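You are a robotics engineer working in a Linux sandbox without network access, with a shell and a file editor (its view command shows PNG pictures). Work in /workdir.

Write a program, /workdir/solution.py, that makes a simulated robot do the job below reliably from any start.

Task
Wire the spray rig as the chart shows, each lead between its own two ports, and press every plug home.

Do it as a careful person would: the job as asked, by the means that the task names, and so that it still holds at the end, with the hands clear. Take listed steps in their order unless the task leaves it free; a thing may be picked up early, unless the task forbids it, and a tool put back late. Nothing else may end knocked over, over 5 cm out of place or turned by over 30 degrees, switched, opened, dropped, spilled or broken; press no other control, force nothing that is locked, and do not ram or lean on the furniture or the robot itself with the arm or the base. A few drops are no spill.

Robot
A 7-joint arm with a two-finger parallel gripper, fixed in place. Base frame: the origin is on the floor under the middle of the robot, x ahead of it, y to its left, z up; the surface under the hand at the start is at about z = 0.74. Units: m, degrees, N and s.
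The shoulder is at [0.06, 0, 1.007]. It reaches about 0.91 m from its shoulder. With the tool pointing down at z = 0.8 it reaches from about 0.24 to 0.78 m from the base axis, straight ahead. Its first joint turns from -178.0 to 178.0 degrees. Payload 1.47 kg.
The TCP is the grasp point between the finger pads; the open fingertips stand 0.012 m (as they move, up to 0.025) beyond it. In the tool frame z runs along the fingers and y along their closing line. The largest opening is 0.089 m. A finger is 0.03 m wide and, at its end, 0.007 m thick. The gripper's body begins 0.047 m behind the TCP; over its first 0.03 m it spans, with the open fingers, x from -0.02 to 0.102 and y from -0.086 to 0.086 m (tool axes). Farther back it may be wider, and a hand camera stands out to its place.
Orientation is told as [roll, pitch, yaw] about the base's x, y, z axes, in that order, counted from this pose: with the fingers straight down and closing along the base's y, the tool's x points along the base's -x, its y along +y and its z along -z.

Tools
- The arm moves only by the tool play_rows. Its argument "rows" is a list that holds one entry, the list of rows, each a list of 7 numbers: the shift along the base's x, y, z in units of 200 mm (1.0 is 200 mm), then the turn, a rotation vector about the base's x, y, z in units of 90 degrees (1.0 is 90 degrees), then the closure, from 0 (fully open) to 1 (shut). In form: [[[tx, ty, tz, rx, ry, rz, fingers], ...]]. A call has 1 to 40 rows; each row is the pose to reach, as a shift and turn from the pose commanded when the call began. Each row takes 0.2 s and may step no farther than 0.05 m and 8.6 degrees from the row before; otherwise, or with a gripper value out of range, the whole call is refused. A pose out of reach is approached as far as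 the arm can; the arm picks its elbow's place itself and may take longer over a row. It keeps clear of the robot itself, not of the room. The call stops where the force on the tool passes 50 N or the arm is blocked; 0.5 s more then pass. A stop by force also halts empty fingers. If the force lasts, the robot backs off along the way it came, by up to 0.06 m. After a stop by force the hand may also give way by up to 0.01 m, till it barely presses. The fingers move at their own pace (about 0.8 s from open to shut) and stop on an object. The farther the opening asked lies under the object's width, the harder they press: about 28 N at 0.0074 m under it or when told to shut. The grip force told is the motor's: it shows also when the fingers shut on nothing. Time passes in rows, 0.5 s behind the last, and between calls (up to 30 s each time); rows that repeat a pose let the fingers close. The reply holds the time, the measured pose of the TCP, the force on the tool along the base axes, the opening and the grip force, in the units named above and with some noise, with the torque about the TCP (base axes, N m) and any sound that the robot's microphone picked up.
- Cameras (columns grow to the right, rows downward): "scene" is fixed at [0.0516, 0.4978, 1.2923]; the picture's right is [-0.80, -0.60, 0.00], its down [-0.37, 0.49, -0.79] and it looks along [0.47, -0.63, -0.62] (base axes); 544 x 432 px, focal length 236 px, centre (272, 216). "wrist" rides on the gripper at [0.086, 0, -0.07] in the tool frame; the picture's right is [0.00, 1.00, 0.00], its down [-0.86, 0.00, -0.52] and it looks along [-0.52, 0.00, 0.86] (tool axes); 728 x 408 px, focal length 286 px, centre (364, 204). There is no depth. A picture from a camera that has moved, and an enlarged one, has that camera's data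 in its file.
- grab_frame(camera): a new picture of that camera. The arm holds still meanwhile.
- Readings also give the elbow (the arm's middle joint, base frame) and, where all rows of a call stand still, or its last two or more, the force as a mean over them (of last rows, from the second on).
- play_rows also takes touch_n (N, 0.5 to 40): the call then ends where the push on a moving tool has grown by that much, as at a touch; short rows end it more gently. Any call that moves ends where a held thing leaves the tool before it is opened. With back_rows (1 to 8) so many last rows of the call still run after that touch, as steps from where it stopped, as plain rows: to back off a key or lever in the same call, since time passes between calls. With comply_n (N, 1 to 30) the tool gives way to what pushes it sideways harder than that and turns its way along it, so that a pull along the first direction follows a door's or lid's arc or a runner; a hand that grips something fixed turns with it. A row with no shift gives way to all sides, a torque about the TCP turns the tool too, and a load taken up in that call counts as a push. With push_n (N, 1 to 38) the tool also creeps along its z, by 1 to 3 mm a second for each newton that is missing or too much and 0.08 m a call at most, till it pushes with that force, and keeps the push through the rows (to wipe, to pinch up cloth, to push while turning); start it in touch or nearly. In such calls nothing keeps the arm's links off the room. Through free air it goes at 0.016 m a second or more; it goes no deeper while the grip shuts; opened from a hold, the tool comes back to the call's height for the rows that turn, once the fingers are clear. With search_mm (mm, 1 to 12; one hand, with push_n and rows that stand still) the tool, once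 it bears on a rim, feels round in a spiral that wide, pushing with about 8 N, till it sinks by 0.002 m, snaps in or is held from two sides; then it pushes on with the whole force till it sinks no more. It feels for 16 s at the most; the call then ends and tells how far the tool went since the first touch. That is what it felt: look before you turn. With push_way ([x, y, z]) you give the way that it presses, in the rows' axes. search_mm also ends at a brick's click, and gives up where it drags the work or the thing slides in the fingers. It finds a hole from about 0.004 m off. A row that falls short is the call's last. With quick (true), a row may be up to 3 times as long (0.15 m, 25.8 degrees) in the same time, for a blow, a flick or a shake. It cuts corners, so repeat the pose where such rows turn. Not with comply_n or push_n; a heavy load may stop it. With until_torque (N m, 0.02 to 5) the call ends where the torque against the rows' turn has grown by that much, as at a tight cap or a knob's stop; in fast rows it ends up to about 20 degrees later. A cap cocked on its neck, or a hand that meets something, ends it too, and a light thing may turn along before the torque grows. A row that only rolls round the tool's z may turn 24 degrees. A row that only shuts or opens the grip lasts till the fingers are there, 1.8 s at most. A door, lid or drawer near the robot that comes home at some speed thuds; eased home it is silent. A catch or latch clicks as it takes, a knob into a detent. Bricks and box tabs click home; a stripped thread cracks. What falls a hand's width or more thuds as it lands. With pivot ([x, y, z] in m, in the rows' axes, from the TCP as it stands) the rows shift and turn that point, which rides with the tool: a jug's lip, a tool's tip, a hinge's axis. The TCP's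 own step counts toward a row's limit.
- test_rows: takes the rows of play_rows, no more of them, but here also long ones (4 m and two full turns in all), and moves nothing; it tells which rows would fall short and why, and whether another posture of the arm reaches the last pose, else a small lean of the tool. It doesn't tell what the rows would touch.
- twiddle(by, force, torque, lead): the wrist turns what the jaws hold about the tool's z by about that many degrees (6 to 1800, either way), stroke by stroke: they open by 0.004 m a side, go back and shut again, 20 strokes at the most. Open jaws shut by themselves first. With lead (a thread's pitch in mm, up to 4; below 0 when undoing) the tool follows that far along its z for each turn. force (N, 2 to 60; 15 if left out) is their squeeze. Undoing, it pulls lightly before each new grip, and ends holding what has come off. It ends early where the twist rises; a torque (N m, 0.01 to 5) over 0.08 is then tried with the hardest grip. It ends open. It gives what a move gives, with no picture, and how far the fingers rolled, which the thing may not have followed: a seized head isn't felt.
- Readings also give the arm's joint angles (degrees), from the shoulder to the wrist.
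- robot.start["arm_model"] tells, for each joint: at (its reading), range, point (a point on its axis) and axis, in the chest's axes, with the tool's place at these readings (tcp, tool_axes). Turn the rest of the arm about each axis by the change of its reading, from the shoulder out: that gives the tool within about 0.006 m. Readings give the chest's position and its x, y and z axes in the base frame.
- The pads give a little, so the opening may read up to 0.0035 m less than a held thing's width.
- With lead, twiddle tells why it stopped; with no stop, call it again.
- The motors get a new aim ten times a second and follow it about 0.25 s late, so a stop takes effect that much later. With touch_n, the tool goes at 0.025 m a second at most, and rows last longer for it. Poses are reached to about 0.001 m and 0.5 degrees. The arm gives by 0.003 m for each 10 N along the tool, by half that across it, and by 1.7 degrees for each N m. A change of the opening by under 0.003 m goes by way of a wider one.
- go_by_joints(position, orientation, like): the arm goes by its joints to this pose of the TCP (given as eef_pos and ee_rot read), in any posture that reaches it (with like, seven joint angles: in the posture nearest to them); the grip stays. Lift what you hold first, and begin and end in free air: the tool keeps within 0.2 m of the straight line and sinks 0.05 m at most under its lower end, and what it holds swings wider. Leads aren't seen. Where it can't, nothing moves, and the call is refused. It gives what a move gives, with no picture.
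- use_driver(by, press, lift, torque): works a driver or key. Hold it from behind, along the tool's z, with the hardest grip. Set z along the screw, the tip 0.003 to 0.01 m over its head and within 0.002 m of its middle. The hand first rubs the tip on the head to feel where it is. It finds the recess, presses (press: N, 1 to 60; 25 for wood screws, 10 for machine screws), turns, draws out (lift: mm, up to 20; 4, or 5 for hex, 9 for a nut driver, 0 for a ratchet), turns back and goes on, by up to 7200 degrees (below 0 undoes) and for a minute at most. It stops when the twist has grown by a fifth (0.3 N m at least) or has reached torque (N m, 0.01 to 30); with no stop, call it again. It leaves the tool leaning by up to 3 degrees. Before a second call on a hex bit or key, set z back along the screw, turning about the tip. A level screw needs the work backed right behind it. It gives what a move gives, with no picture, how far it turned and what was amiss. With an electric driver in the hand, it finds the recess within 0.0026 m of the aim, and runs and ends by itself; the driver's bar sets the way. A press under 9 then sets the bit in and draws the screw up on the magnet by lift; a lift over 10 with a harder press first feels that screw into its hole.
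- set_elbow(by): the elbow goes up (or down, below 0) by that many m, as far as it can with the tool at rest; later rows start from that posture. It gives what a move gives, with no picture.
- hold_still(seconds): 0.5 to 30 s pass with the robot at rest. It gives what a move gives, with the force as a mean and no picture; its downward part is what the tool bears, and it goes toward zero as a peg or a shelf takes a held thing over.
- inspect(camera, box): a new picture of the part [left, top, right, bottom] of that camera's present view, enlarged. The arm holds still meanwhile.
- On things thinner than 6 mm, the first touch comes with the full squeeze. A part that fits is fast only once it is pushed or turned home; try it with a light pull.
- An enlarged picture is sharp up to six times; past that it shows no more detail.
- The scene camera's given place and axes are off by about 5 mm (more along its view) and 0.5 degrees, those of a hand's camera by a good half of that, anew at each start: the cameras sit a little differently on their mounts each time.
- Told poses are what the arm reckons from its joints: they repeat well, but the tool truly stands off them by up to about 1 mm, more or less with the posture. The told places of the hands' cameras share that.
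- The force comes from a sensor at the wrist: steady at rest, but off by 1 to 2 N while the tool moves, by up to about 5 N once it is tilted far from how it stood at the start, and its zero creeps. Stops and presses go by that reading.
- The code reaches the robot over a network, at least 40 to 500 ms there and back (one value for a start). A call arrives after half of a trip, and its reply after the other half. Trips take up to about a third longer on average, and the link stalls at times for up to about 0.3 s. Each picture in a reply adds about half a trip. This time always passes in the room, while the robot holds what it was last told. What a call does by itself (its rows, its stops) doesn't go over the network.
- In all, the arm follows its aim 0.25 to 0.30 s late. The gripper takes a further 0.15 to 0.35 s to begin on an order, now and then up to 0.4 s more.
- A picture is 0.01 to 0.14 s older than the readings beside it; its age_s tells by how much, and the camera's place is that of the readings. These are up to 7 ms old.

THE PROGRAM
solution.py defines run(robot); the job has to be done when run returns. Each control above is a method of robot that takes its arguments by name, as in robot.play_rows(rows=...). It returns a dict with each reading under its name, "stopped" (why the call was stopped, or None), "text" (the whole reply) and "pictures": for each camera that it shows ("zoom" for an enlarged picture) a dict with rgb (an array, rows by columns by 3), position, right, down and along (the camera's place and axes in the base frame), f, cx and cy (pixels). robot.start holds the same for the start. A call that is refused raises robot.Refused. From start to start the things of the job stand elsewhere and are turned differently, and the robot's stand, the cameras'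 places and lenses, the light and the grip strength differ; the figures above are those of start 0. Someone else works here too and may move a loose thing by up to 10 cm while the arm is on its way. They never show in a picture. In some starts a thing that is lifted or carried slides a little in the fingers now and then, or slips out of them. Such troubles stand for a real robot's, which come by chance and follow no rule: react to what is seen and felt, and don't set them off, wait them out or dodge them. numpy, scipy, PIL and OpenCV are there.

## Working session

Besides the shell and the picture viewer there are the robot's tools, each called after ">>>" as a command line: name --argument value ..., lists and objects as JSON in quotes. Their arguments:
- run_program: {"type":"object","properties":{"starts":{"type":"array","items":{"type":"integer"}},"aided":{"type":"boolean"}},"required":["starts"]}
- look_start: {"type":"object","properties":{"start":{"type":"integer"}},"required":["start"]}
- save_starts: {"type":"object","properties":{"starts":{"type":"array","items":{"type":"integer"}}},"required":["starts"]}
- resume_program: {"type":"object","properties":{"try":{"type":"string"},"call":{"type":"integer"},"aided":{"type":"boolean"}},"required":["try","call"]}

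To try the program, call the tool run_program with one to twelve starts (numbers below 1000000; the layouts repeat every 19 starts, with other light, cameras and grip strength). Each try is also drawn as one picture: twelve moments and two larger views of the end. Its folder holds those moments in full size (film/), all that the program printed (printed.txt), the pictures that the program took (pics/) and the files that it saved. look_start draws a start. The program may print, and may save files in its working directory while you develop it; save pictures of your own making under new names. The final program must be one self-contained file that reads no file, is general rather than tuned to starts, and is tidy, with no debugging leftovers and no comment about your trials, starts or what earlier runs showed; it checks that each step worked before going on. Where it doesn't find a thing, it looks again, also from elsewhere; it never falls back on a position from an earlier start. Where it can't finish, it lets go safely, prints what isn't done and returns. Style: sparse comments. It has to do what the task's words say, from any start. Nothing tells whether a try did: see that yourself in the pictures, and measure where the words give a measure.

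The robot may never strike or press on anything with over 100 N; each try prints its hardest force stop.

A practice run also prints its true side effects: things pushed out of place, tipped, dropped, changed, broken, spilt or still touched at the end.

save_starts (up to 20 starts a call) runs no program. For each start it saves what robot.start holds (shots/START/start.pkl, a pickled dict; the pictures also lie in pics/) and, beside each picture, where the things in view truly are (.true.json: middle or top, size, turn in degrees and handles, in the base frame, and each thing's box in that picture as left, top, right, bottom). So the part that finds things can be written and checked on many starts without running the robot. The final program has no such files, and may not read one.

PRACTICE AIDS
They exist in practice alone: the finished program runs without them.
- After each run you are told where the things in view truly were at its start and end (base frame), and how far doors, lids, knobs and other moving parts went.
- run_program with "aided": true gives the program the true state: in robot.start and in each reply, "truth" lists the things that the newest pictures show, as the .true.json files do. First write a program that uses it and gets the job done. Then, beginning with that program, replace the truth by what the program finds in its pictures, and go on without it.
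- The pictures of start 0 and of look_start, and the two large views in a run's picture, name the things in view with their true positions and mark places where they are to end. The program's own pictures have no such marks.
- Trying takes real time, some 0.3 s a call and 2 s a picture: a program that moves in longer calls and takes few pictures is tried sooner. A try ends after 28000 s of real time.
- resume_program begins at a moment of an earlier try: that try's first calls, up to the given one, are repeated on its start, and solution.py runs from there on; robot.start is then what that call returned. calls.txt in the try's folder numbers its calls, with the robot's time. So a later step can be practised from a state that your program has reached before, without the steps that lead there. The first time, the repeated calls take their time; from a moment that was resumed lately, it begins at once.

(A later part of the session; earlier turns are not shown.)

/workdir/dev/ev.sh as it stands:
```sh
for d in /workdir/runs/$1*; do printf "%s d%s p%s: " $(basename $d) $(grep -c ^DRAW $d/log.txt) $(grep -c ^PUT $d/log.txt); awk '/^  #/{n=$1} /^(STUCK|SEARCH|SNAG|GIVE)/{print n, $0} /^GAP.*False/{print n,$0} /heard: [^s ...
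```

>>> run_program --starts '[3002,3003,3004,3005,3006,3008,3009,3010,3011,3014]'

```text
start 3002: the program ran to its end; ended at 694 s after 298 calls; force stops 0; side effects: none; picture: runs/017_start3002/film.png
truly, at the start (base frame, m): red lead middle [0.573, 0.102, 0.743]; red plug middle [0.562, -0.044, 0.747], turned 95.0 degrees; red plug middle [0.608, -0.031, 0.747], turned 105.0 degrees; blue lead middle [0.503, -0.29, 0.744]; blue plug middle [0.45, -0.159, 0.747], turned -69.0 degrees; blue plug middle [0.499, -0.145, 0.747], turned -81.0 degrees; yellow lead middle [0.52, 0.206, 0.743]; yellow plug middle [0.489, 0.067, 0.747], turned -29.0 degrees; yellow plug middle [0.536, 0.064, 0.747], turned 16.0 degrees; green lead middle [0.552, -0.258, 0.744]; green plug middle [0.611, -0.128, 0.747], turned -16.0 degrees; green plug middle [0.649, -0.156, 0.747], turned -21.0 degrees
truly, at the end (base frame, m): red lead middle [0.597, 0.09, 0.76]; red plug middle [0.666, -0.076, 0.772], turned 38.0 degrees; red plug middle [0.666, 0.21, 0.772], turned 51.0 degrees; blue lead middle [0.535, -0.022, 0.753]; blue plug middle [0.666, 0.09, 0.772], turned 172.0 degrees; blue plug middle [0.666, -0.124, 0.772], turned -143.0 degrees; yellow lead middle [0.542, -0.157, 0.755]; yellow plug middle [0.666, -0.29, 0.772], turned -42.0 degrees; yellow plug middle [0.666, -0.028, 0.772], turned 27.0 degrees; green lead middle [0.538, -0.296, 0.752]; green plug middle [0.666, -0.172, 0.772], turned -72.0 degrees; green plug middle [0.666, -0.41, 0.772], turned -122.0 degrees; wiring chart middle [0.879, -0.083, 0.918], turned -91.0 degrees
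All plugs are home.

start 3003: the program ran to its end; ended at 630 s after 282 calls; force stops 0; side effects: none; picture: runs/017_start3003/film.png
truly, at the start (base frame, m): red lead middle [0.54, 0.214, 0.744]; red plug middle [0.576, 0.079, 0.747], turned 59.0 degrees; red plug middle [0.622, 0.093, 0.747], turned 93.0 degrees; blue lead middle [0.408, -0.232, 0.743]; blue plug middle [0.432, -0.091, 0.747], turned 171.0 degrees; blue plug middle [0.478, -0.107, 0.747], turned 168.0 degrees; yellow lead middle [0.456, 0.253, 0.744]; yellow plug middle [0.435, 0.107, 0.747], turned 164.0 degrees; yellow plug middle [0.483, 0.118, 0.747], turned -138.0 degrees; green lead middle [0.617, -0.256, 0.743]; green plug middle [0.619, -0.113, 0.747], turned -54.0 degrees; green plug middle [0.666, -0.122, 0.747], turned -32.0 degrees
truly, at the end (base frame, m): red lead middle [0.574, 0.082, 0.764]; red plug middle [0.666, -0.026, 0.772], turned -110.0 degrees; red plug middle [0.666, 0.259, 0.772], turned 101.0 degrees; blue lead middle [0.54, 0.022, 0.753]; blue plug middle [0.666, 0.14, 0.772], turned 150.0 degrees; blue plug middle [0.666, -0.074, 0.772], turned 105.0 degrees; yellow lead middle [0.599, -0.046, 0.767]; yellow plug middle [0.666, -0.239, 0.772], turned -86.0 degrees; yellow plug middle [0.666, 0.022, 0.772], turned 85.0 degrees; green lead middle [0.538, -0.241, 0.752]; green plug middle [0.666, -0.122, 0.772], turned -95.0 degrees; green plug middle [0.666, -0.36, 0.772], turned -79.0 degrees; wiring chart middle [0.868, -0.068, 0.918], turned -89.0 degrees
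All plugs are home.

start 3004: the program ran to its end; ended at 582 s after 261 calls; force stops 0; side effects: none; picture: runs/017_start3004/film.png
truly, at the start (base frame, m): red lead middle [0.643, 0.118, 0.743]; red plug middle [0.594, -0.016, 0.747], turned -28.0 degrees; red plug middle [0.641, -0.025, 0.747], turned -39.0 degrees; blue lead middle [0.576, -0.262, 0.744]; blue plug middle [0.476, -0.156, 0.747], turned 59.0 degrees; blue plug middle [0.519, -0.134, 0.747], turned 51.0 degrees; yellow lead middle [0.493, 0.232, 0.743]; yellow plug middle [0.55, 0.101, 0.747], turned 7.0 degrees; yellow plug middle [0.59, 0.127, 0.747], turned 52.0 degrees; green lead middle [0.618, -0.266, 0.745]; green plug middle [0.587, -0.123, 0.747], turned -80.0 degrees; green plug middle [0.638, -0.132, 0.747], turned -59.0 degrees
truly, at the end (base frame, m): red lead middle [0.641, 0.085, 0.758]; red plug middle [0.716, -0.076, 0.772], turned -10.0 degrees; red plug middle [0.716, 0.21, 0.772], turned 56.0 degrees; blue lead middle [0.599, -0.056, 0.754]; blue plug middle [0.716, 0.09, 0.772], turned -144.0 degrees; blue plug middle [0.716, -0.124, 0.772], turned 148.0 degrees; yellow lead middle [0.592, -0.157, 0.755]; yellow plug middle [0.716, -0.29, 0.772], turned 90.0 degrees; yellow plug middle [0.716, -0.028, 0.772], turned 58.0 degrees; green lead middle [0.61, -0.267, 0.752]; green plug middle [0.716, -0.172, 0.772], turned 90.0 degrees; green plug middle [0.716, -0.41, 0.772], turned 93.0 degrees; wiring chart middle [0.924, -0.065, 0.918], turned -91.0 degrees
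All plugs are home.

start 3005: the program ran to its end; ended at 654 s after 292 calls; force stops 0; side effects: none; picture: runs/017_start3005/film.png
truly, at the start (base frame, m): red lead middle [0.561, 0.066, 0.743]; red plug middle [0.58, -0.076, 0.747], turned 0.0 degrees; red plug middle [0.626, -0.062, 0.747], turned -11.0 degrees; blue lead middle [0.469, -0.378, 0.743]; blue plug middle [0.446, -0.237, 0.747], turned -170.0 degrees; blue plug middle [0.494, -0.237, 0.747], turned -173.0 degrees; yellow lead middle [0.451, 0.096, 0.743]; yellow plug middle [0.437, -0.046, 0.747], turned -22.0 degrees; yellow plug middle [0.485, -0.043, 0.747], turned 23.0 degrees; green lead middle [0.636, -0.455, 0.743]; green plug middle [0.614, -0.314, 0.747], turned -45.0 degrees; green plug middle [0.662, -0.314, 0.747], turned -22.0 degrees
truly, at the end (base frame, m): red lead middle [0.547, -0.035, 0.753]; red plug middle [0.666, -0.176, 0.772], turned -75.0 degrees; red plug middle [0.666, 0.11, 0.772], turned 89.0 degrees; blue lead middle [0.535, -0.121, 0.753]; blue plug middle [0.666, -0.01, 0.772], turned 135.0 degrees; blue plug middle [0.666, -0.224, 0.772], turned 52.0 degrees; yellow lead middle [0.542, -0.258, 0.755]; yellow plug middle [0.666, -0.39, 0.772], turned 89.0 degrees; yellow plug middle [0.666, -0.128, 0.772], turned -26.0 degrees; green lead middle [0.539, -0.391, 0.752]; green plug middle [0.666, -0.272, 0.772], turned 107.0 degrees; green plug middle [0.666, -0.51, 0.772], turned -90.0 degrees; wiring chart middle [0.884, -0.273, 0.918], turned -90.0 degrees
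All plugs are home.

start 3006: the program ran to its end; ended at 696 s after 298 calls; force stops 0; side effects: none; picture: runs/017_start3006/film.png
truly, at the start (base frame, m): red lead middle [0.552, 0.073, 0.743]; red plug middle [0.547, -0.07, 0.747], turned -90.0 degrees; red plug middle [0.594, -0.06, 0.747], turned -95.0 degrees; blue lead middle [0.434, -0.23, 0.743]; blue plug middle [0.4, -0.092, 0.747], turned -166.0 degrees; blue plug middle [0.448, -0.088, 0.747], turned -169.0 degrees; yellow lead middle [0.541, 0.199, 0.743]; yellow plug middle [0.488, 0.067, 0.747], turned -38.0 degrees; yellow plug middle [0.535, 0.057, 0.747], turned 114.0 degrees; green lead middle [0.631, -0.313, 0.743]; green plug middle [0.591, -0.183, 0.747], turned 118.0 degrees; green plug middle [0.637, -0.167, 0.747], turned 92.0 degrees
truly, at the end (base frame, m): red lead middle [0.543, 0.071, 0.752]; red plug middle [0.666, -0.076, 0.772], turned -94.0 degrees; red plug middle [0.666, 0.21, 0.772], turned 151.0 degrees; blue lead middle [0.536, -0.02, 0.753]; blue plug middle [0.666, 0.09, 0.772], turned 78.0 degrees; blue plug middle [0.666, -0.124, 0.772], turned 44.0 degrees; yellow lead middle [0.541, -0.158, 0.754]; yellow plug middle [0.666, -0.29, 0.772], turned -104.0 degrees; yellow plug middle [0.666, -0.028, 0.772], turned 61.0 degrees; green lead middle [0.539, -0.284, 0.752]; green plug middle [0.666, -0.172, 0.772], turned -70.0 degrees; green plug middle [0.666, -0.41, 0.772], turned 58.0 degrees; wiring chart middle [0.867, -0.113, 0.918], turned -91.0 degrees
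All plugs are home.

start 3008: the program ran to its end; ended at 652 s after 304 calls; force stops 0; side effects: none; picture: runs/017_start3008/film.png
truly, at the start (base frame, m): red lead middle [0.58, 0.056, 0.743]; red plug middle [0.606, -0.088, 0.747], turned -171.0 degrees; red plug middle [0.647, -0.065, 0.747], turned -151.0 degrees; blue lead middle [0.507, -0.295, 0.743]; blue plug middle [0.486, -0.153, 0.747], turned -171.0 degrees; blue plug middle [0.534, -0.154, 0.747], turned -174.0 degrees; yellow lead middle [0.527, 0.132, 0.743]; yellow plug middle [0.462, 0.005, 0.747], turned -88.0 degrees; yellow plug middle [0.508, -0.009, 0.748], turned -108.0 degrees; green lead middle [0.651, -0.33, 0.743]; green plug middle [0.605, -0.205, 0.747], turned 134.0 degrees; green plug middle [0.648, -0.183, 0.747], turned 98.0 degrees
truly, at the end (base frame, m): red lead middle [0.551, 0.007, 0.76]; red plug middle [0.666, -0.126, 0.772], turned -119.0 degrees; red plug middle [0.666, 0.16, 0.772], turned -90.0 degrees; blue lead middle [0.542, -0.092, 0.754]; blue plug middle [0.666, 0.04, 0.772], turned 73.0 degrees; blue plug middle [0.666, -0.174, 0.772], turned 60.0 degrees; yellow lead middle [0.561, -0.164, 0.761]; yellow plug middle [0.666, -0.34, 0.772], turned 88.0 degrees; yellow plug middle [0.666, -0.078, 0.772], turned -81.0 degrees; green lead middle [0.54, -0.332, 0.753]; green plug middle [0.666, -0.222, 0.772], turned 92.0 degrees; green plug middle [0.666, -0.46, 0.772], turned 106.0 degrees; wiring chart middle [0.875, -0.132, 0.918], turned -92.0 degrees
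All plugs are home.

start 3009: the program ran to its end; ended at 706 s after 301 calls; force stops 0; side effects: none; picture: runs/017_start3009/film.png
truly, at the start (base frame, m): red lead middle [0.625, 0.125, 0.744]; red plug middle [0.635, 0.013, 0.751], turned -8.0 degrees; red plug middle [0.7, 0.021, 0.753], turned -163.0 degrees; blue lead middle [0.521, -0.337, 0.743]; blue plug middle [0.471, -0.203, 0.747], turned 146.0 degrees; blue plug middle [0.518, -0.196, 0.747], turned 128.0 degrees; yellow lead middle [0.604, 0.017, 0.743]; yellow plug middle [0.56, -0.111, 0.747], turned 44.0 degrees; yellow plug middle [0.605, -0.129, 0.747], turned 32.0 degrees; green lead middle [0.582, -0.338, 0.744]; green plug middle [0.616, -0.198, 0.747], turned 73.0 degrees; green plug middle [0.657, -0.219, 0.747], turned -158.0 degrees
truly, at the end (base frame, m): red lead middle [0.568, 0.047, 0.751]; red plug middle [0.666, -0.076, 0.772], turned 74.0 degrees; red plug middle [0.666, 0.21, 0.772], turned 70.0 degrees; blue lead middle [0.552, -0.023, 0.754]; blue plug middle [0.666, -0.124, 0.772], turned -85.0 degrees; blue plug middle [0.666, 0.09, 0.772], turned 83.0 degrees; yellow lead middle [0.544, -0.168, 0.752]; yellow plug middle [0.666, -0.29, 0.772], turned -123.0 degrees; yellow plug middle [0.666, -0.028, 0.772], turned 179.0 degrees; green lead middle [0.538, -0.291, 0.752]; green plug middle [0.666, -0.172, 0.772], turned 72.0 degrees; green plug middle [0.666, -0.41, 0.772], turned 29.0 degrees; wiring chart middle [0.869, -0.154, 0.918], turned -91.0 degrees
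All plugs are home.

start 3010: the program ran to its end; ended at 723 s after 305 calls; force stops 0; side effects: none; picture: runs/017_start3010/film.png
truly, at the start (base frame, m): red lead middle [0.571, 0.025, 0.743]; red plug middle [0.51, -0.106, 0.747], turned 63.0 degrees; red plug middle [0.557, -0.113, 0.747], turned 74.0 degrees; blue lead middle [0.492, -0.433, 0.744]; blue plug middle [0.463, -0.293, 0.747], turned -96.0 degrees; blue plug middle [0.511, -0.293, 0.747], turned -109.0 degrees; yellow lead middle [0.447, 0.118, 0.743]; yellow plug middle [0.488, -0.019, 0.747], turned 0.0 degrees; yellow plug middle [0.531, 0.003, 0.747], turned -179.0 degrees; green lead middle [0.556, -0.401, 0.744]; green plug middle [0.554, -0.268, 0.747], turned -40.0 degrees; green plug middle [0.601, -0.258, 0.747], turned 86.0 degrees
truly, at the end (base frame, m): red lead middle [0.618, 0.093, 0.76]; red plug middle [0.666, -0.076, 0.772], turned -76.0 degrees; red plug middle [0.666, 0.21, 0.772], turned 28.0 degrees; blue lead middle [0.561, -0.073, 0.755]; blue plug middle [0.666, 0.09, 0.772], turned 81.0 degrees; blue plug middle [0.666, -0.124, 0.772], turned -78.0 degrees; yellow lead middle [0.547, -0.146, 0.755]; yellow plug middle [0.666, -0.29, 0.772], turned -160.0 degrees; yellow plug middle [0.666, -0.028, 0.772], turned -9.0 degrees; green lead middle [0.544, -0.263, 0.753]; green plug middle [0.666, -0.172, 0.772], turned 46.0 degrees; green plug middle [0.666, -0.41, 0.772], turned 74.0 degrees; wiring chart middle [0.876, -0.015, 0.918], turned -89.0 degrees
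All plugs are home.

start 3011: the program ran to its end; ended at 686 s after 299 calls; force stops 0; side effects: none; picture: runs/017_start3011/film.png
truly, at the start (base frame, m): red lead middle [0.566, 0.033, 0.743]; red plug middle [0.563, -0.114, 0.747], turned 99.0 degrees; red plug middle [0.608, -0.097, 0.747], turned 112.0 degrees; blue lead middle [0.392, -0.367, 0.743]; blue plug middle [0.449, -0.236, 0.747], turned 157.0 degrees; blue plug middle [0.489, -0.262, 0.747], turned 154.0 degrees; yellow lead middle [0.479, 0.152, 0.743]; yellow plug middle [0.477, 0.009, 0.747], turned -18.0 degrees; yellow plug middle [0.524, 0.016, 0.747], turned 28.0 degrees; green lead middle [0.597, -0.305, 0.743]; green plug middle [0.618, -0.164, 0.747], turned -62.0 degrees; green plug middle [0.664, -0.179, 0.747], turned -40.0 degrees
truly, at the end (base frame, m): red lead middle [0.547, -0.027, 0.753]; red plug middle [0.666, -0.176, 0.772], turned -142.0 degrees; red plug middle [0.666, 0.11, 0.772], turned 106.0 degrees; blue lead middle [0.535, -0.12, 0.753]; blue plug middle [0.666, -0.01, 0.772], turned 70.0 degrees; blue plug middle [0.666, -0.224, 0.772], turned 74.0 degrees; yellow lead middle [0.542, -0.258, 0.754]; yellow plug middle [0.666, -0.39, 0.772], turned 89.0 degrees; yellow plug middle [0.666, -0.128, 0.772], turned 158.0 degrees; green lead middle [0.539, -0.393, 0.752]; green plug middle [0.666, -0.272, 0.772], turned 57.0 degrees; green plug middle [0.666, -0.51, 0.772], turned -90.0 degrees; wiring chart middle [0.883, -0.262, 0.918], turned -91.0 degrees
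All plugs are home.

start 3014: the program ran to its end; ended at 669 s after 296 calls; force stops 0; side effects: none; picture: runs/017_start3014/film.png
truly, at the start (base frame, m): red lead middle [0.518, 0.035, 0.747]; red plug middle [0.575, -0.095, 0.747], turned 148.0 degrees; red plug middle [0.615, -0.068, 0.747], turned -56.0 degrees; blue lead middle [0.369, -0.222, 0.743]; blue plug middle [0.403, -0.083, 0.747], turned 167.0 degrees; blue plug middle [0.447, -0.102, 0.747], turned 164.0 degrees; yellow lead middle [0.532, 0.146, 0.743]; yellow plug middle [0.486, 0.011, 0.747], turned 160.0 degrees; yellow plug middle [0.533, 0.004, 0.747], turned 79.0 degrees; green lead middle [0.577, -0.316, 0.743]; green plug middle [0.518, -0.186, 0.747], turned -29.0 degrees; green plug middle [0.565, -0.174, 0.747], turned -7.0 degrees
truly, at the end (base frame, m): red lead middle [0.543, 0.072, 0.753]; red plug middle [0.666, -0.076, 0.772], turned -82.0 degrees; red plug middle [0.666, 0.21, 0.772], turned 95.0 degrees; blue lead middle [0.535, -0.02, 0.754]; blue plug middle [0.666, 0.09, 0.772], turned -124.0 degrees; blue plug middle [0.666, -0.124, 0.772], turned 98.0 degrees; yellow lead middle [0.566, -0.166, 0.777]; yellow plug middle [0.666, -0.29, 0.772], turned -160.0 degrees; yellow plug middle [0.666, -0.028, 0.772], turned 90.0 degrees; green lead middle [0.593, -0.317, 0.763]; green plug middle [0.666, -0.172, 0.772], turned 163.0 degrees; green plug middle [0.666, -0.41, 0.772], turned 84.0 degrees; wiring chart middle [0.875, -0.09, 0.918], turned -88.0 degrees
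All plugs are home.
```

```bash
cd /workdir/dev; sh ev.sh 017
```

```text
017_start3002 d3 p1: 
017_start3003 d1 p2: 
017_start3004 d0 p2: 
017_start3005 d1 p2: 
017_start3006 d4 p0: 
017_start3008 d2 p2: 
017_start3009 d2 p2: 
017_start3010 d1 p3: 
017_start3011 d3 p1: 
017_start3014 d3 p1: 
```

```bash
cd /workdir/dev; cat build.sh; wc -l src/*.py dbg.py; cat src/a_head.py src/b_view.py src/c_chart.py
```

```text
cd /workdir/dev; cat src/*.py dbg.py > ../solution.py; python3 -m py_compile ../solution.py
python3 lint.py
   46 src/a_head.py
  143 src/b_view.py
   73 src/c_chart.py
  201 src/d_plug.py
  167 src/e_arm.py
   62 src/f_survey.py
  592 src/g_job.py
   32 dbg.py
 1316 total
"""Wire the spray rig: read the chart, find ports and plugs with the wrist camera, press each plug home."""
import itertools

import cv2
import numpy as np
from scipy import ndimage
from scipy.optimize import least_squares, linear_sum_assignment
from scipy.spatial import cKDTree
from scipy.spatial.transform import Rotation

UP, FLAT = np.array([0.0, 0.0, 1.0]), np.array([1.0, 1.0, 0.0])
TABLE_GUESS = 0.74

# Parts, in metres. A plug's frame sits in the middle of its body, with x toward the pin.
PORT_HEIGHT = 0.0322
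RING_RADIUS, HOLE_RADIUS = 0.0105, 0.0033
BODY_HALF, SIDE_HALF, EDGE_RADIUS = 0.014, 0.0075, 0.0028
PIN_LENGTH, BOOT_LENGTH = 0.010, 0.010
CABLE_RADIUS, CABLE_LENGTH = 0.002, 0.52
HUES = {"red": 0.0, "yellow": 46.0, "green": 138.0, "blue": 220.0}


def unit(v):
    return v / np.linalg.norm(v, axis=-1, keepdims=True)


def wrap(degrees):
    return (degrees + 180.0) % 360.0 - 180.0


def turn(axes, degrees):
    return Rotation.from_euler(axes, degrees, degrees=True).as_matrix()


def from_vector(radians):
    return cv2.Rodrigues(np.asarray(radians, float))[0]


def to_vector(matrix):
    return Rotation.from_matrix(matrix).as_rotvec()


def heading(v):
    return float(np.degrees(np.arctan2(v[1], v[0])))


# ---------------------------------------------------------------- pictures

class View:
    """A picture with its camera; mount is the camera's shift and turn off its told place."""

    def __init__(self, picture, mount=np.zeros(6)):
        self.picture = picture
        self.rgb = np.ascontiguousarray(picture["rgb"], np.uint8)
        u, _, vt = np.linalg.svd(np.column_stack([picture[k] for k in ("right", "down", "along")]))
        self.place = np.asarray(picture["position"], float) + u @ vt @ mount[:3]
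        self.axes = u @ vt @ from_vector(mount[3:])
        self.f = picture["f"]
        self.centre = np.array([picture["cx"], picture["cy"]]) - 0.5
        self.size = np.array(self.rgb.shape[1::-1])

    def depth(self, points):
        return (points - self.place) @ self.axes[:, 2]

    def project(self, points):
        local = (points - self.place) @ self.axes
        return self.centre + self.f * local[..., :2] / np.maximum(local[..., 2:], 1e-3)

    def rays(self, pixels):
        flat = (np.asarray(pixels, float) - self.centre) / self.f
        return unit(flat @ self.axes[:, :2].T + self.axes[:, 2])

    def on_plane(self, pixels, point, normal=UP):
        rays = self.rays(pixels)
        return self.place + rays * (((point - self.place) @ normal) / (rays @ normal))[..., None]

    def shows(self, points, margin=0):
        pixels = self.project(points)
        return np.all((pixels >= margin) & (pixels <= self.size - 1 - margin), axis=-1)

    def sample(self, image, grid):
        pixels = np.clip(self.project(grid), -1e4, 1e4).astype(np.float32)
        return cv2.remap(image, pixels[..., 0], pixels[..., 1], cv2.INTER_LINEAR)

    def grey(self):
        return self.rgb.min(axis=2).astype(np.float32)


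def plane_grid(middle, across, down, half_width, half_height, step):
    columns = np.arange(-round(half_width / step), round(half_width / step) + 1) * step
    rows = np.arange(-round(half_height / step), round(half_height / step) + 1) * step
    return middle + columns[None, :, None] * across + rows[:, None, None] * down


# ---------------------------------------------------------------- ports

def ring_match(patch, step, reach=RING_RADIUS + 0.0022):
    """Normalised correlation with a port's ring, out to reach, for each pixel of a square-on patch."""
    n = int(reach / step) + 1
    radius = np.hypot(*np.mgrid[-n:n + 1, -n:n + 1]) * step
    ring = np.clip(np.minimum(RING_RADIUS - radius, radius - HOLE_RADIUS) / 0.0015 + 0.5, 0, 1)
    disc = np.clip((reach - radius) / step + 0.5, 0, 1)
    disc /= disc.sum()
    ring -= (ring * disc).sum()
    ring /= np.sqrt((ring ** 2 * disc).sum())
    patch = patch.astype(float)
    variance = cv2.filter2D(patch ** 2, -1, disc) - cv2.filter2D(patch, -1, disc) ** 2
    return cv2.filter2D(patch, -1, ring * disc) / np.sqrt(np.maximum(variance, 16.0))


def find_rings(view):
    """Rough places of all rings that stand at port height."""
    grey, found = view.grey(), []
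    height = TABLE_GUESS + PORT_HEIGHT
    for x in np.arange(view.place[0] + 0.15, 0.92, 0.015):
        grid = plane_grid(np.array([x, view.place[1], height]), np.array([0, -1.0, 0]), -UP, 0.7, 0.028, 0.001)
        score = ring_match(view.sample(grey, grid), 0.001)
        peaks = (score == ndimage.maximum_filter(score, 9)) & (score > 0.62)
        peaks[:15] = peaks[-15:] = False
        for row, column in zip(*np.nonzero(peaks)):
            found.append((score[row, column], view.on_plane(view.project(grid[row, column]), height * UP)))
    return found


def row_of_rings(found):
    """The best set of distinct rings on one line, from the robot's left to its right."""
    kept = []
    for score, point in sorted(found, key=lambda f: -f[0]):
        if all(np.linalg.norm(point - other) > 0.025 for _, other in kept):
            kept.append((score, point))
    best = []
    for (_, a), (_, b) in itertools.combinations(kept[:20], 2):
        normal = np.cross(unit(b - a), UP)
        row = [k for k in kept if abs((k[1] - a) @ normal) < 0.008][:2 * len(HUES)]
        if sum(s for s, _ in row) > sum(s for s, _ in best):
            best = row
    return np.array(sorted((point for _, point in best), key=lambda p: -p[1]))


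def locate_ring(view, point, left, slack, reach=RING_RADIUS + 0.0022):
    """The pixel of the ring that is expected at point, or None where it is hidden."""
    step = 0.0004
    sight = unit(point - view.place)
    if not view.shows(point, 12) or abs(sight @ np.cross(left, UP)) < 0.4:
        return None
    grid = plane_grid(point, -left, -UP, slack + 0.014, slack + 0.014, step)
    rim = round(0.014 / step)
    score = ring_match(view.sample(view.grey(), grid), step, reach)
    inner = score[rim:-rim, rim:-rim]
    row, column = np.add(np.unravel_index(inner.argmax(), inner.shape), rim)
    if score[row, column] < 0.8:
        return None

    def vertex(a, b, c):
        return np.clip(0.5 * (a - c) / min(a - 2 * b + c, -1e-9), -1, 1) * step

    return view.project(grid[row, column] - left * vertex(*score[row, column - 1:column + 2])
                        - UP * vertex(*score[row - 1:row + 2, column]))


def calibrate(pictures, ports):
    """Adjust the row of ports and the camera's mount together; also gives how often each port was seen."""
    mount, count = np.zeros(6), len(ports)

    def unpack(x):
        left = np.array([-np.sin(x[6]), np.cos(x[6]), 0.0])
        return x[:6], x[7] * np.cross(left, UP) + x[8] * UP + x[9:, None] * left

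    for slack in (0.016, 0.005):
        left = unit(ports[0] - ports[-1])
        sightings = []
        for picture in pictures:
            view = View(picture, mount)
            pixels = {i: locate_ring(view, port, left, slack) for i, port in enumerate(ports)}
            seen = [i for i in pixels if pixels[i] is not None]
            if seen:
                noise = np.hypot(0.15, 0.0002 * view.f / view.depth(ports[seen]))[:, None]
                sightings.append((picture, seen, np.array([pixels[i] for i in seen]), noise))
        guess = np.r_[mount, np.arctan2(-left[0], left[1]), ports[0] @ np.cross(left, UP), ports[0, 2], ports @ left]

        def misfit(x):
            shift, points = unpack(x)
            errors = [((View(p, shift).project(points[i]) - uv) / noise).ravel() for p, i, uv, noise in sightings]
            return np.concatenate(errors + [shift[:3] / 0.004, shift[3:] / 0.008, (x[6:] - guess[6:]) / 0.05])

        mount, ports = unpack(least_squares(misfit, guess, loss="soft_l1", x_scale=0.001).x)
    return mount, ports, np.bincount([i for s in sightings for i in s[1]], minlength=count)


# ---------------------------------------------------------------- chart

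def lettering(patch):
    """The light text of a dark patch, stretched to a standard size, and its width over its height."""
    low, high = np.percentile(patch, (30, 98))
    if high - low < 30:
        return None
    ink = np.clip((patch - low) / (high - low), 0, 1).astype(np.float32)
    labels, _ = ndimage.label(ink > 0.55)
    letters = [(r, c) for r, c in ndimage.find_objects(labels)
               if r.stop - r.start > 0.3 * len(ink) and c.start > 0 and c.stop < ink.shape[1]]
    if not letters:
        return None
    top, bottom = min(r.start for r, _ in letters), max(r.stop for r, _ in letters)
    left, right = min(c.start for _, c in letters), max(c.stop for _, c in letters)
    text = cv2.GaussianBlur(cv2.resize(ink[top:bottom, left:right], (96, 24)), (0, 0), 1.3)
    return unit((text - text.mean()).ravel()), (right - left) / (bottom - top)


def likeness(a, b):
    return -1.0 if a is None or b is None else float(a[0] @ b[0]) - 0.3 * max(abs(np.log(a[1] / b[1])) - 0.4, 0)


def port_labels(views, port, left, half_width):
    """The label over one port, as each view that faces it shows it."""
    middle = port + 0.0215 * UP
    grid = plane_grid(middle, -left, -UP, half_width, 0.0105, 0.0004)
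    return [lettering(view.sample(view.grey(), grid)) for view in views
            if view.shows(grid).all() and unit(middle - view.place) @ np.cross(left, UP) > 0.5]


def chart_fields(view, colours):
    """The dark four-cornered fields in a view, as (area with a margin, lettering)."""
    dark = (colours.value < 0.58 * colours.light) & ~ndimage.binary_dilation(colours.others(None), iterations=2)
    contours, _ = cv2.findContours(dark.astype(np.uint8), cv2.RETR_LIST, cv2.CHAIN_APPROX_NONE)
    fields = []
    for contour in contours:
        hull, inside = cv2.convexHull(contour), -cv2.contourArea(contour, oriented=True)
        corners = cv2.approxPolyDP(hull, 0.04 * cv2.arcLength(hull, True), True)[:, 0].astype(np.float32)
        if len(corners) != 4 or inside < max(250, 0.6 * cv2.contourArea(hull)):
            continue
        rays = view.rays(corners)
        rightward = unit(np.roll(rays, -1, axis=0) - rays) @ np.cross(rays.mean(axis=0), UP)
        corners = np.roll(corners, -int(rightward.argmax()), axis=0)
        width = int(60 * np.linalg.norm(corners[1] - corners[0]) / np.linalg.norm(corners[2] - corners[1])) + 1
        square = cv2.getPerspectiveTransform(corners, np.float32([[0, 0], [width, 0], [width, 60], [0, 60]]))
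        text = lettering(cv2.warpPerspective(view.grey(), square, (width, 60))[3:-2])
        if text is not None:
            area = cv2.fillConvexPoly(np.zeros(dark.shape, np.uint8), hull, 1)
            fields.append((cv2.dilate(area, np.ones((11, 11))) > 0, text))
    return fields


def read_chart(view, labels):
    """For each colour, the two ports whose labels its bar joins; None unless every one is plain."""
    colours = Colours(view)
    fields = chart_fields(view, colours)
    ends = []
    for colour in HUES:
        bars, count = ndimage.label(colours.mask[colour], np.ones((3, 3)))
        touching = [set(np.unique(bars[area])) for area, _ in fields]
        joined = [[text for (_, text), near in zip(fields, touching) if bar in near] for bar in range(1, count + 1)]
        joined = [texts for texts in joined if len(texts) == 2]
        if len(joined) != 1:
            return None
        ends += joined[0]
    score = np.array([[max((likeness(end, shot) for shot in label), default=-1) for label in labels] for end in ends])
    rows, ports = linear_sum_assignment(-score)
    if score[rows, ports].min() < 0.55:
        return None
    return {colour: sorted(ports[2 * i:2 * i + 2].tolist()) for i, colour in enumerate(HUES)}
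```

```bash
cd /workdir/dev; cat src/d_plug.py src/e_arm.py
```

```text
# ---------------------------------------------------------------- plugs and cables

def circle(x, radius):
    angles = np.linspace(0, 2 * np.pi, 16, endpoint=False)
    return np.column_stack([np.full(16, x), radius * np.cos(angles), radius * np.sin(angles)])


def rounded_box(half, radius):
    octant = unit(np.array(list(itertools.product((0.0, 1.0), repeat=3)))[1:])
    signs = np.array(list(itertools.product((-1, 1), repeat=3)))
    return (signs[:, None] * (np.subtract(half, radius) + radius * octant)).reshape(-1, 3)


TIP, TAIL = BODY_HALF + PIN_LENGTH, BODY_HALF + BOOT_LENGTH
BODY = rounded_box([BODY_HALF - 0.0002, SIDE_HALF - 0.0003, SIDE_HALF], EDGE_RADIUS)
BOOT = np.vstack([circle(-BODY_HALF, 0.0049), circle(-TAIL, 0.0029)])
PIN = np.vstack([circle(BODY_HALF, 0.0027), circle(TIP - 0.002, 0.0027), circle(TIP, 0.001)])
STUB = np.vstack([circle(-TAIL, CABLE_RADIUS), circle(-TAIL - 0.012, CABLE_RADIUS)])


class Colours:
    """How strongly each pixel of a view shows each lead's colour."""

    def __init__(self, view):
        smooth = cv2.GaussianBlur(view.rgb.astype(np.float32), (0, 0), 0.7)
        hue = cv2.cvtColor(smooth, cv2.COLOR_RGB2HSV)[..., 0]
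        self.value = smooth.max(axis=2)
        self.light = max(float(np.percentile(self.value, 85)), 90.0)
        chroma = np.maximum(self.value - 1.35 * smooth.min(axis=2), 0) / self.light
        self.strength = {name: chroma * (np.abs(wrap(hue - angle)) < (22 if angle < 90 else 38))
                         for name, angle in HUES.items()}
        self.cover = {}
        for name, strength in self.strength.items():
            peak = cv2.dilate(cv2.blur(strength, (2, 2)), np.ones((7, 7)))
            self.cover[name] = np.clip(strength / np.maximum(peak, 0.5 if name == "yellow" else 0.25), 0, 1)
        self.mask = {name: cover > 0.5 for name, cover in self.cover.items()}

    def others(self, colour):
        return np.any([mask for name, mask in self.mask.items() if name != colour], axis=0)


class Plug:
    def __init__(self, colour, centre, axes, score=0.0):
        self.colour, self.centre, self.axes, self.score = colour, centre, axes, score

    @property
    def yaw(self):
        return heading(self.axes[:, 0])

    def at(self, x):
        return self.centre + x * self.axes[:, 0]

    def outline_distance(self, view, shape, pixels):
        """How far each pixel lies outside the outline of one convex part."""
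        corners = view.project(self.centre + shape @ self.axes.T)
        hull = corners[cv2.convexHull(corners.astype(np.float32), returnPoints=False)[:, 0]]
        edges = np.roll(hull, -1, axis=0) - hull
        normals = unit(np.column_stack([edges[:, 1], -edges[:, 0]]) + 1e-12)
        return (pixels @ normals.T - (hull * normals).sum(axis=1)).max(axis=1)

    def render(self, view, pixels, blur):
        """The share of each pixel that shows the plug's colour, and the share that shows its boot."""
        body, boot, pin, stub = (0.5 - 0.5 * np.tanh(self.outline_distance(view, shape, pixels) / blur)
                                 for shape in (BODY, BOOT, PIN, STUB))
        ahead = (view.place - self.centre) @ self.axes[:, 0]
        if ahead < -BODY_HALF:
            return np.maximum(body * (1 - boot), stub), boot * (1 - stub)
        return np.maximum(body * (1 - pin * (ahead > BODY_HALF)), stub * (1 - boot)), boot * (1 - body)


def pixels_around(view, plug, hidden, margin):
    scale = view.f / view.depth(plug.centre)
    corners = view.project(plug.centre + np.vstack([BODY, BOOT]) @ plug.axes.T)
    low = np.clip(corners.min(axis=0) - margin * scale - 2, 0, view.size - 1).astype(int)
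    high = np.clip(corners.max(axis=0) + margin * scale + 3, 1, view.size).astype(int)
    stride = int(np.sqrt(np.prod(high - low) / 3000)) + 1
    rows, columns = np.mgrid[low[1]:high[1], low[0]:high[0]].reshape(2, -1)
    keep = ((columns + stride * rows) % (stride * stride + (stride > 1)) == 0) & ~hidden[rows, columns]
    pixels = np.column_stack([columns, rows])[keep]
    near = np.minimum(plug.outline_distance(view, BODY, pixels), plug.outline_distance(view, BOOT, pixels))
    return pixels[near < margin * scale + 2]


def fit_outline(view, colours, pose, start, spread):
    """Fit the plug pose(x) to its colour in a view; spread is how far each number of x may stray."""
    x = np.array(start, float)
    colour = pose(x).colour
    hidden = cv2.dilate(colours.others(colour).astype(np.uint8), np.ones((3, 3))) > 0
    for blur in (0.0015, 0.0):
        pixels = pixels_around(view, pose(x), hidden, 0.002 + 2 * blur)
        if len(pixels) < 40:
            return pose(x)
        width = max(blur * view.f / view.depth(pose(x).centre), 1.3)
        seen = colours.cover[colour][pixels[:, 1], pixels[:, 0]]

        def misfit(x):
            errors = (pose(x).render(view, pixels, width)[0] - seen) * 30 / np.sqrt(len(pixels))
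            return np.r_[errors, 0.5 * (x - start) / spread]

        x = least_squares(misfit, x, x_scale=spread, max_nfev=15, ftol=1e-4).x
    plug = pose(x)
    drawn, boot = plug.render(view, pixels, width)
    dark = np.clip(2.2 - 3 * colours.value[pixels[:, 1], pixels[:, 0]] / colours.light, 0, 1) * (1 - seen)
    overlap = np.minimum(drawn, seen).sum() / max(np.maximum(drawn, seen).sum(), 1)
    plug.score = overlap * (0.6 + 0.4 * (boot ** 2 * dark).sum() / ((boot ** 2).sum() + 1))
    return plug


def lying(colour, x):
    return Plug(colour, np.array(x[:3]), from_vector(x[3] * UP))


def distinct(plugs):
    """The best fits first, without second fits of the same plug."""
    kept = []
    for plug in sorted(plugs, key=lambda p: -p.score):
        if all(np.linalg.norm((plug.centre - other.centre) @ other.axes / (0.024, 0.013, 1)) > 1 for other in kept):
            kept.append(plug)
    return kept


def plug_guesses(view, colours, colour, table, allowed):
    """Rough poses at which a patch of one colour has the shape of a plug's body."""
    step = 0.0015
    own = colours.mask[colour].astype(np.float32)
    in_sight = 1 - 0.8 * ndimage.binary_dilation(colours.others(colour), iterations=2) * (1 - own)

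    def share(grid, kernel):
        shown, seen = (cv2.filter2D(view.sample(image, grid), -1, kernel / kernel.sum()) for image in (own, in_sight))
        return shown / np.maximum(seen, 0.2)

    offsets = plane_grid(np.zeros(3), *np.eye(3)[:2], 0.024, 0.024, step)
    table_top = plane_grid(view.on_plane(view.size / 2, (table + SIDE_HALF) * UP), *np.eye(3)[:2], 0.5, 0.6, step)
    density = share(table_top, np.exp(-0.5 * (offsets ** 2).sum(axis=2) / 0.006 ** 2))
    peaks = (density == ndimage.maximum_filter(density, 9)) & (density > 0.5) & (density < 0.999)
    guesses = []
    for peak, yaw in itertools.product(filter(allowed, table_top[peaks]), range(0, 180, 12)):
        patch = plane_grid(peak, *np.eye(3)[:2], 0.045, 0.045, step)
        outside = (np.abs(offsets @ turn("z", yaw))[..., :2] - (BODY_HALF, SIDE_HALF)).max(axis=2)
        score = share(patch, outside < 0.0005) - 0.6 * share(patch, np.abs(outside - 0.0035) < 0.003)
        best = (score == ndimage.maximum_filter(score, 7)) & (score > 0.55) & (np.abs(patch - peak).max(axis=2) < 0.02)
        guesses += [Plug(colour, middle, turn("z", yaw), value) for middle, value in zip(patch[best], score[best])]
    return [guess for guess in distinct(guesses) if allowed(guess.centre)][:6]


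def find_plugs(view, colours, colour, table, allowed):
    """Plugs of one colour that lie on the table, at places that are allowed."""
    plugs = [fit_outline(view, colours, lambda x: lying(colour, x), [*guess.centre, np.radians(guess.yaw + flip)],
                         np.array([0.004, 0.004, 0.0003, 0.25]))
             for guess in plug_guesses(view, colours, colour, table, allowed) for flip in (0, 180)]
    for plug in plugs:
        plug.score *= 1.0 if view.shows(plug.at(np.array([[-TAIL - 0.01], [TIP + 0.01]]))).all() else 0.75
    return [plug for plug in distinct(plugs) if plug.score > 0.5]


def edge_tensor(view):
    """For each pixel, how sharp an edge it lies on, by the edge's direction."""
    smooth = cv2.GaussianBlur(np.sqrt(view.rgb.astype(np.float32) + 10), (0, 0), 1.2)
    down, across = np.gradient(smooth, axis=(0, 1))
    tensor = np.dstack([(a * b).sum(axis=2) for a, b in ((across, across), (2 * across, down), (down, down))])
    return tensor / (tensor[..., :1] + tensor[..., 2:] + 0.05)


def outline_from_behind(view, plug):
    """Points of the plug's frame on its visible outlines, each with the weights of its direction."""
    points, weights = [], []
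    for shape, nearer in ((BODY, (BOOT, STUB)), (BOOT, (STUB,)), (STUB, ())):
        corners = view.project(plug.centre + shape @ plug.axes.T)
        hull = cv2.convexHull(corners.astype(np.float32), returnPoints=False)[:, 0]
        hull = np.r_[hull, hull[0]]
        length = np.r_[0, np.cumsum(np.linalg.norm(np.diff(corners[hull], axis=0), axis=1))]
        spots = np.column_stack([np.interp(np.arange(0, length[-1], 9), length, c) for c in shape[hull].T])
        pixels = view.project(plug.centre + spots @ plug.axes.T)
        along, across = unit(np.roll(pixels, -1, axis=0) - np.roll(pixels, 1, axis=0)).T
        seen = np.all([spots[:, 0] > -TAIL - 0.001] + [plug.outline_distance(view, s, pixels) > 3 for s in nearer], 0)
        points.append(spots[seen])
        weights.append(np.column_stack([across ** 2, -across * along, along ** 2])[seen])
    return np.vstack(points), np.vstack(weights)


def fit_held(view, plug):
    """Where a plug sits between the pads, in which it may have slid or pitched since it was at the given pose."""
    tensor = edge_tensor(view)
    sight = unit(plug.centre - view.place)
    ways = np.array([sight, np.cross(sight, plug.axes[:, 1]), plug.axes[:, 1]])
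    for blur, steps, counts in ((3.5, (0.002, 0.0006, 0.0005, 0.05), (5, 18, 2, 8)),
                                (2.0, (0.0006, 0.00015, 0.0002, 0.015), (4, 4, 2, 4)),
                                (1.2, (0.0002, 0.00005, 0.0001, 0.005), (4, 3, 1, 3))):
        sharpness = cv2.GaussianBlur(tensor, (0, 0), blur)
        points, weights = outline_from_behind(view, plug)
        *slides, pitches = (np.arange(-count, count + 1) * step for step, count in zip(steps, counts))
        shifts = np.array(list(itertools.product(*slides))) @ ways
        trials = []
        for pitch in pitches:
            axes = plug.axes @ from_vector([0, pitch, 0])
            score = (view.sample(sharpness, plug.centre + shifts[:, None] + points @ axes.T) * weights).sum(2).mean(1)
            score *= 1 - 8 * np.linalg.norm(shifts, axis=1) - 0.2 * abs(pitch)
            trials.append(Plug(plug.colour, plug.centre + shifts[score.argmax()], axes, score.max()))
        plug = max(trials, key=lambda trial: trial.score)
    return plug

# ---------------------------------------------------------------- arm

# The hand's frame: x away from the camera, y along the closing line, z back up the fingers.
FULL_OPENING, FINGER_REACH, FINGER_HALF, FINGER_THICK = 0.089, 0.0255, 0.015, 0.008
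EYE = np.array([-0.086, 0.0, 0.07])
HEEL = np.array([-FINGER_HALF, 0.0, -FINGER_REACH])
HAND = np.array([(x, side * y, z) for side in (-1, 1) for xs, y, z in (
    ((-0.015, 0.015), 0.020, -0.0255), ((-0.015, 0.015), 0.030, -0.008), ((-0.015, 0.015), 0.045, 0.025),
    ((-0.02, 0.02), 0.062, 0.05), ((-0.105, -0.07), 0.022, 0.047), ((-0.105,), 0.022, 0.09),
    ((-0.04, 0.04), 0.02, 0.11), ((-0.02, 0.02), 0.045, 0.11), ((-0.045, 0.045), 0.045, 0.2),
    ((-0.06, 0.06), 0.06, 0.32)) for x in xs])


class Stuck(Exception):
    """A step did not work."""


class Pose:
    """A TCP pose. The yaw is not wrapped: 0 to 360 spans the travel of the last joint."""

    def __init__(self, place, yaw, lean=0.0, roll=0.0):
        self.place = np.array(place, float)
        self.angles = np.array([yaw, lean, roll], float)
        self.axes = turn("ZXY", [yaw, roll, -lean])

    def point(self, local):
        return self.place + local @ self.axes.T

    def moved(self, shift):
        return Pose(self.place + shift, *self.angles)

    def at_height(self, z):
        return self.moved((z - self.place[2]) * UP)

    def toward(self, other, share):
        return Pose(self.place + share * (other.place - self.place),
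                    *(self.angles + share * (other.angles - self.angles)))

    @staticmethod
    def putting(local, point, *angles):
        """The pose that puts a point of the hand's frame at a point of the room."""
        pose = Pose(point, *angles)
        return pose.moved(-pose.axes @ local)


class Arm:
    def __init__(self, robot):
        self.robot = robot
        self.reply = robot.start
        self.opening = FULL_OPENING
        self.popped = False
        self.idle_force = np.zeros(3)
        self.aim = Pose(self.reply["eef_pos"], 0.0)
        self.aim = self.pose()
        self.shoulder = np.add(self.reply["chest position"], (0.06, 0.0, 0.0))
        self.camera_offset = np.zeros(3)
        camera = View(self.picture())
        self.camera_offset = camera.place - self.aim.point(EYE)
        self.gaze = self.aim.axes.T @ camera.axes
        self.focal, self.frame = camera.f, camera.size

    def pose(self):
        yaw, roll, pitch = Rotation.from_euler("xyz", self.reply["ee_rot"], degrees=True).as_euler("ZXY", degrees=True)
        return Pose(self.reply["eef_pos"], self.aim.angles[0] + wrap(yaw - self.aim.angles[0]), -pitch, roll)

    def force(self):
        return np.array(self.reply.get("mean force", self.reply["wrist_force"]), float)

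    def heard(self, sound):
        return sound in str(self.reply.get("heard"))

    def width(self):
        return self.reply["gripper_width"]

    def bearing(self, point):
        return heading(point - self.shoulder)

    def twist(self, pose):
        """Roughly the last joint's angle at a pose."""
        return 180 + self.bearing(pose.place) - pose.angles[0]

    def unwrapped(self, yaw, point):
        return self.bearing(point) + (yaw - self.bearing(point)) % 360.0

    def picture(self, box=None):
        """A wrist picture, with its camera's place in the frame of the arm's readings."""
        if box is None:
            picture = self.robot.grab_frame(camera="wrist")["pictures"]["wrist"]
        else:
            picture = self.robot.inspect(camera="wrist", box=[int(round(b)) for b in box])["pictures"]["zoom"]
        return dict(picture, position=picture["position"] - self.camera_offset)

    def window(self, zoom, across, down):
        """A box of the picture; across and down slide it from one edge (0) to the other (1)."""
        corner = self.frame * (1 - 1 / zoom) * (across, down)
        return [*corner, *(corner + self.frame / zoom)]

    def window_on(self, zoom, pixel):
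        return self.window(zoom, *np.clip((pixel / self.frame * zoom - 0.5) / (zoom - 1), 0, 1))

    def looking_at(self, target, distance, row, *angles):
        """The pose from which the target shows in that pixel row, in the middle column."""
        sight = self.gaze @ unit(np.array([0.0, (row - self.frame[1] / 2) / self.focal, 1.0]))
        return Pose.putting(EYE + distance * sight, target, *angles)

    def rows(self, poses):
        closure = float(np.clip(1 - self.opening / FULL_OPENING, 0, 1))
        return [[*((pose.place - self.aim.place) / 0.2).tolist(),
                 *(to_vector(pose.axes @ self.aim.axes.T) / (np.pi / 2)).tolist(), closure] for pose in poses]

    def steps(self, waypoints, stride, swing=8.0):
        poses = []
        for a, b in zip([self.aim, *waypoints], waypoints):
            change = np.abs(b.angles - a.angles)
            angle = np.hypot(change[0] + change[1] * np.sin(np.radians(max(abs(a.angles[2]), abs(b.angles[2])))),
                             np.hypot(*change[1:]))
            count = int(max(np.linalg.norm(b.place - a.place) / stride, angle / swing)) + 1
            poses += [a.toward(b, (i + 1) / count) for i in range(count)]
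        return poses

    def play(self, *waypoints, stride=0.04, opening=None, rest=1, **options):
        """Go through the waypoints and rest there; gives why the arm stopped short, or None."""
        self.opening = self.opening if opening is None else opening
        poses = self.steps(waypoints or [self.aim], stride)
        poses += poses[-1:] * rest
        while poses:
            part, poses = poses[:40], poses[40:]
            self.reply = self.robot.play_rows(rows=[self.rows(part)], **options)
            self.aim = part[-1]
            self.popped |= self.heard("pop")
            stopped = self.reply["stopped"] or ("out of reach" if "out of reach" in self.reply["text"] else None)
            if stopped or "push_n" in options:
                self.aim = min(part, key=lambda pose: np.linalg.norm(pose.axes - self.pose().axes))
                self.aim = self.pose()
                return stopped
        return None

    def move(self, *waypoints, **options):
        stopped = self.play(*waypoints, **options)
        if stopped:
            raise Stuck(stopped)

    def settle(self, goal, tolerance=0.0009):
        """At rest in free air: note the force sensor's zero, and take out what the arm stands off a goal."""
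        self.idle_force = self.force()
        for _ in range(3):
            miss = goal.place - self.pose().place
            if np.linalg.norm(miss) > tolerance:
                self.move(self.aim.moved(0.7 * miss))

    def reaches(self, *waypoints):
        poses = self.steps(waypoints, 0.12, 30.0)
        return "fall short" not in self.robot.test_rows(rows=[self.rows(poses[:40])])["text"]

    def jump(self, goal):
        """Go to a pose high over the table, in a plain posture with the elbow up."""
        like = [self.bearing(goal.place), 5.0, 0.0, 105.0, 0.0, 70.0, float(np.clip(self.twist(goal), -165, 165))]
        angles = Rotation.from_matrix(goal.axes).as_euler("xyz", degrees=True)
        try:
            self.reply = self.robot.go_by_joints(position=goal.place.tolist(), orientation=angles.tolist(), like=like)
        except self.robot.Refused:
            pass
        self.aim = Pose(goal.place, 180 + self.bearing(self.reply["eef_pos"]) - self.reply["joint angles"][6])
        self.aim = self.pose()
        self.move(goal, opening=FULL_OPENING, rest=2)
```

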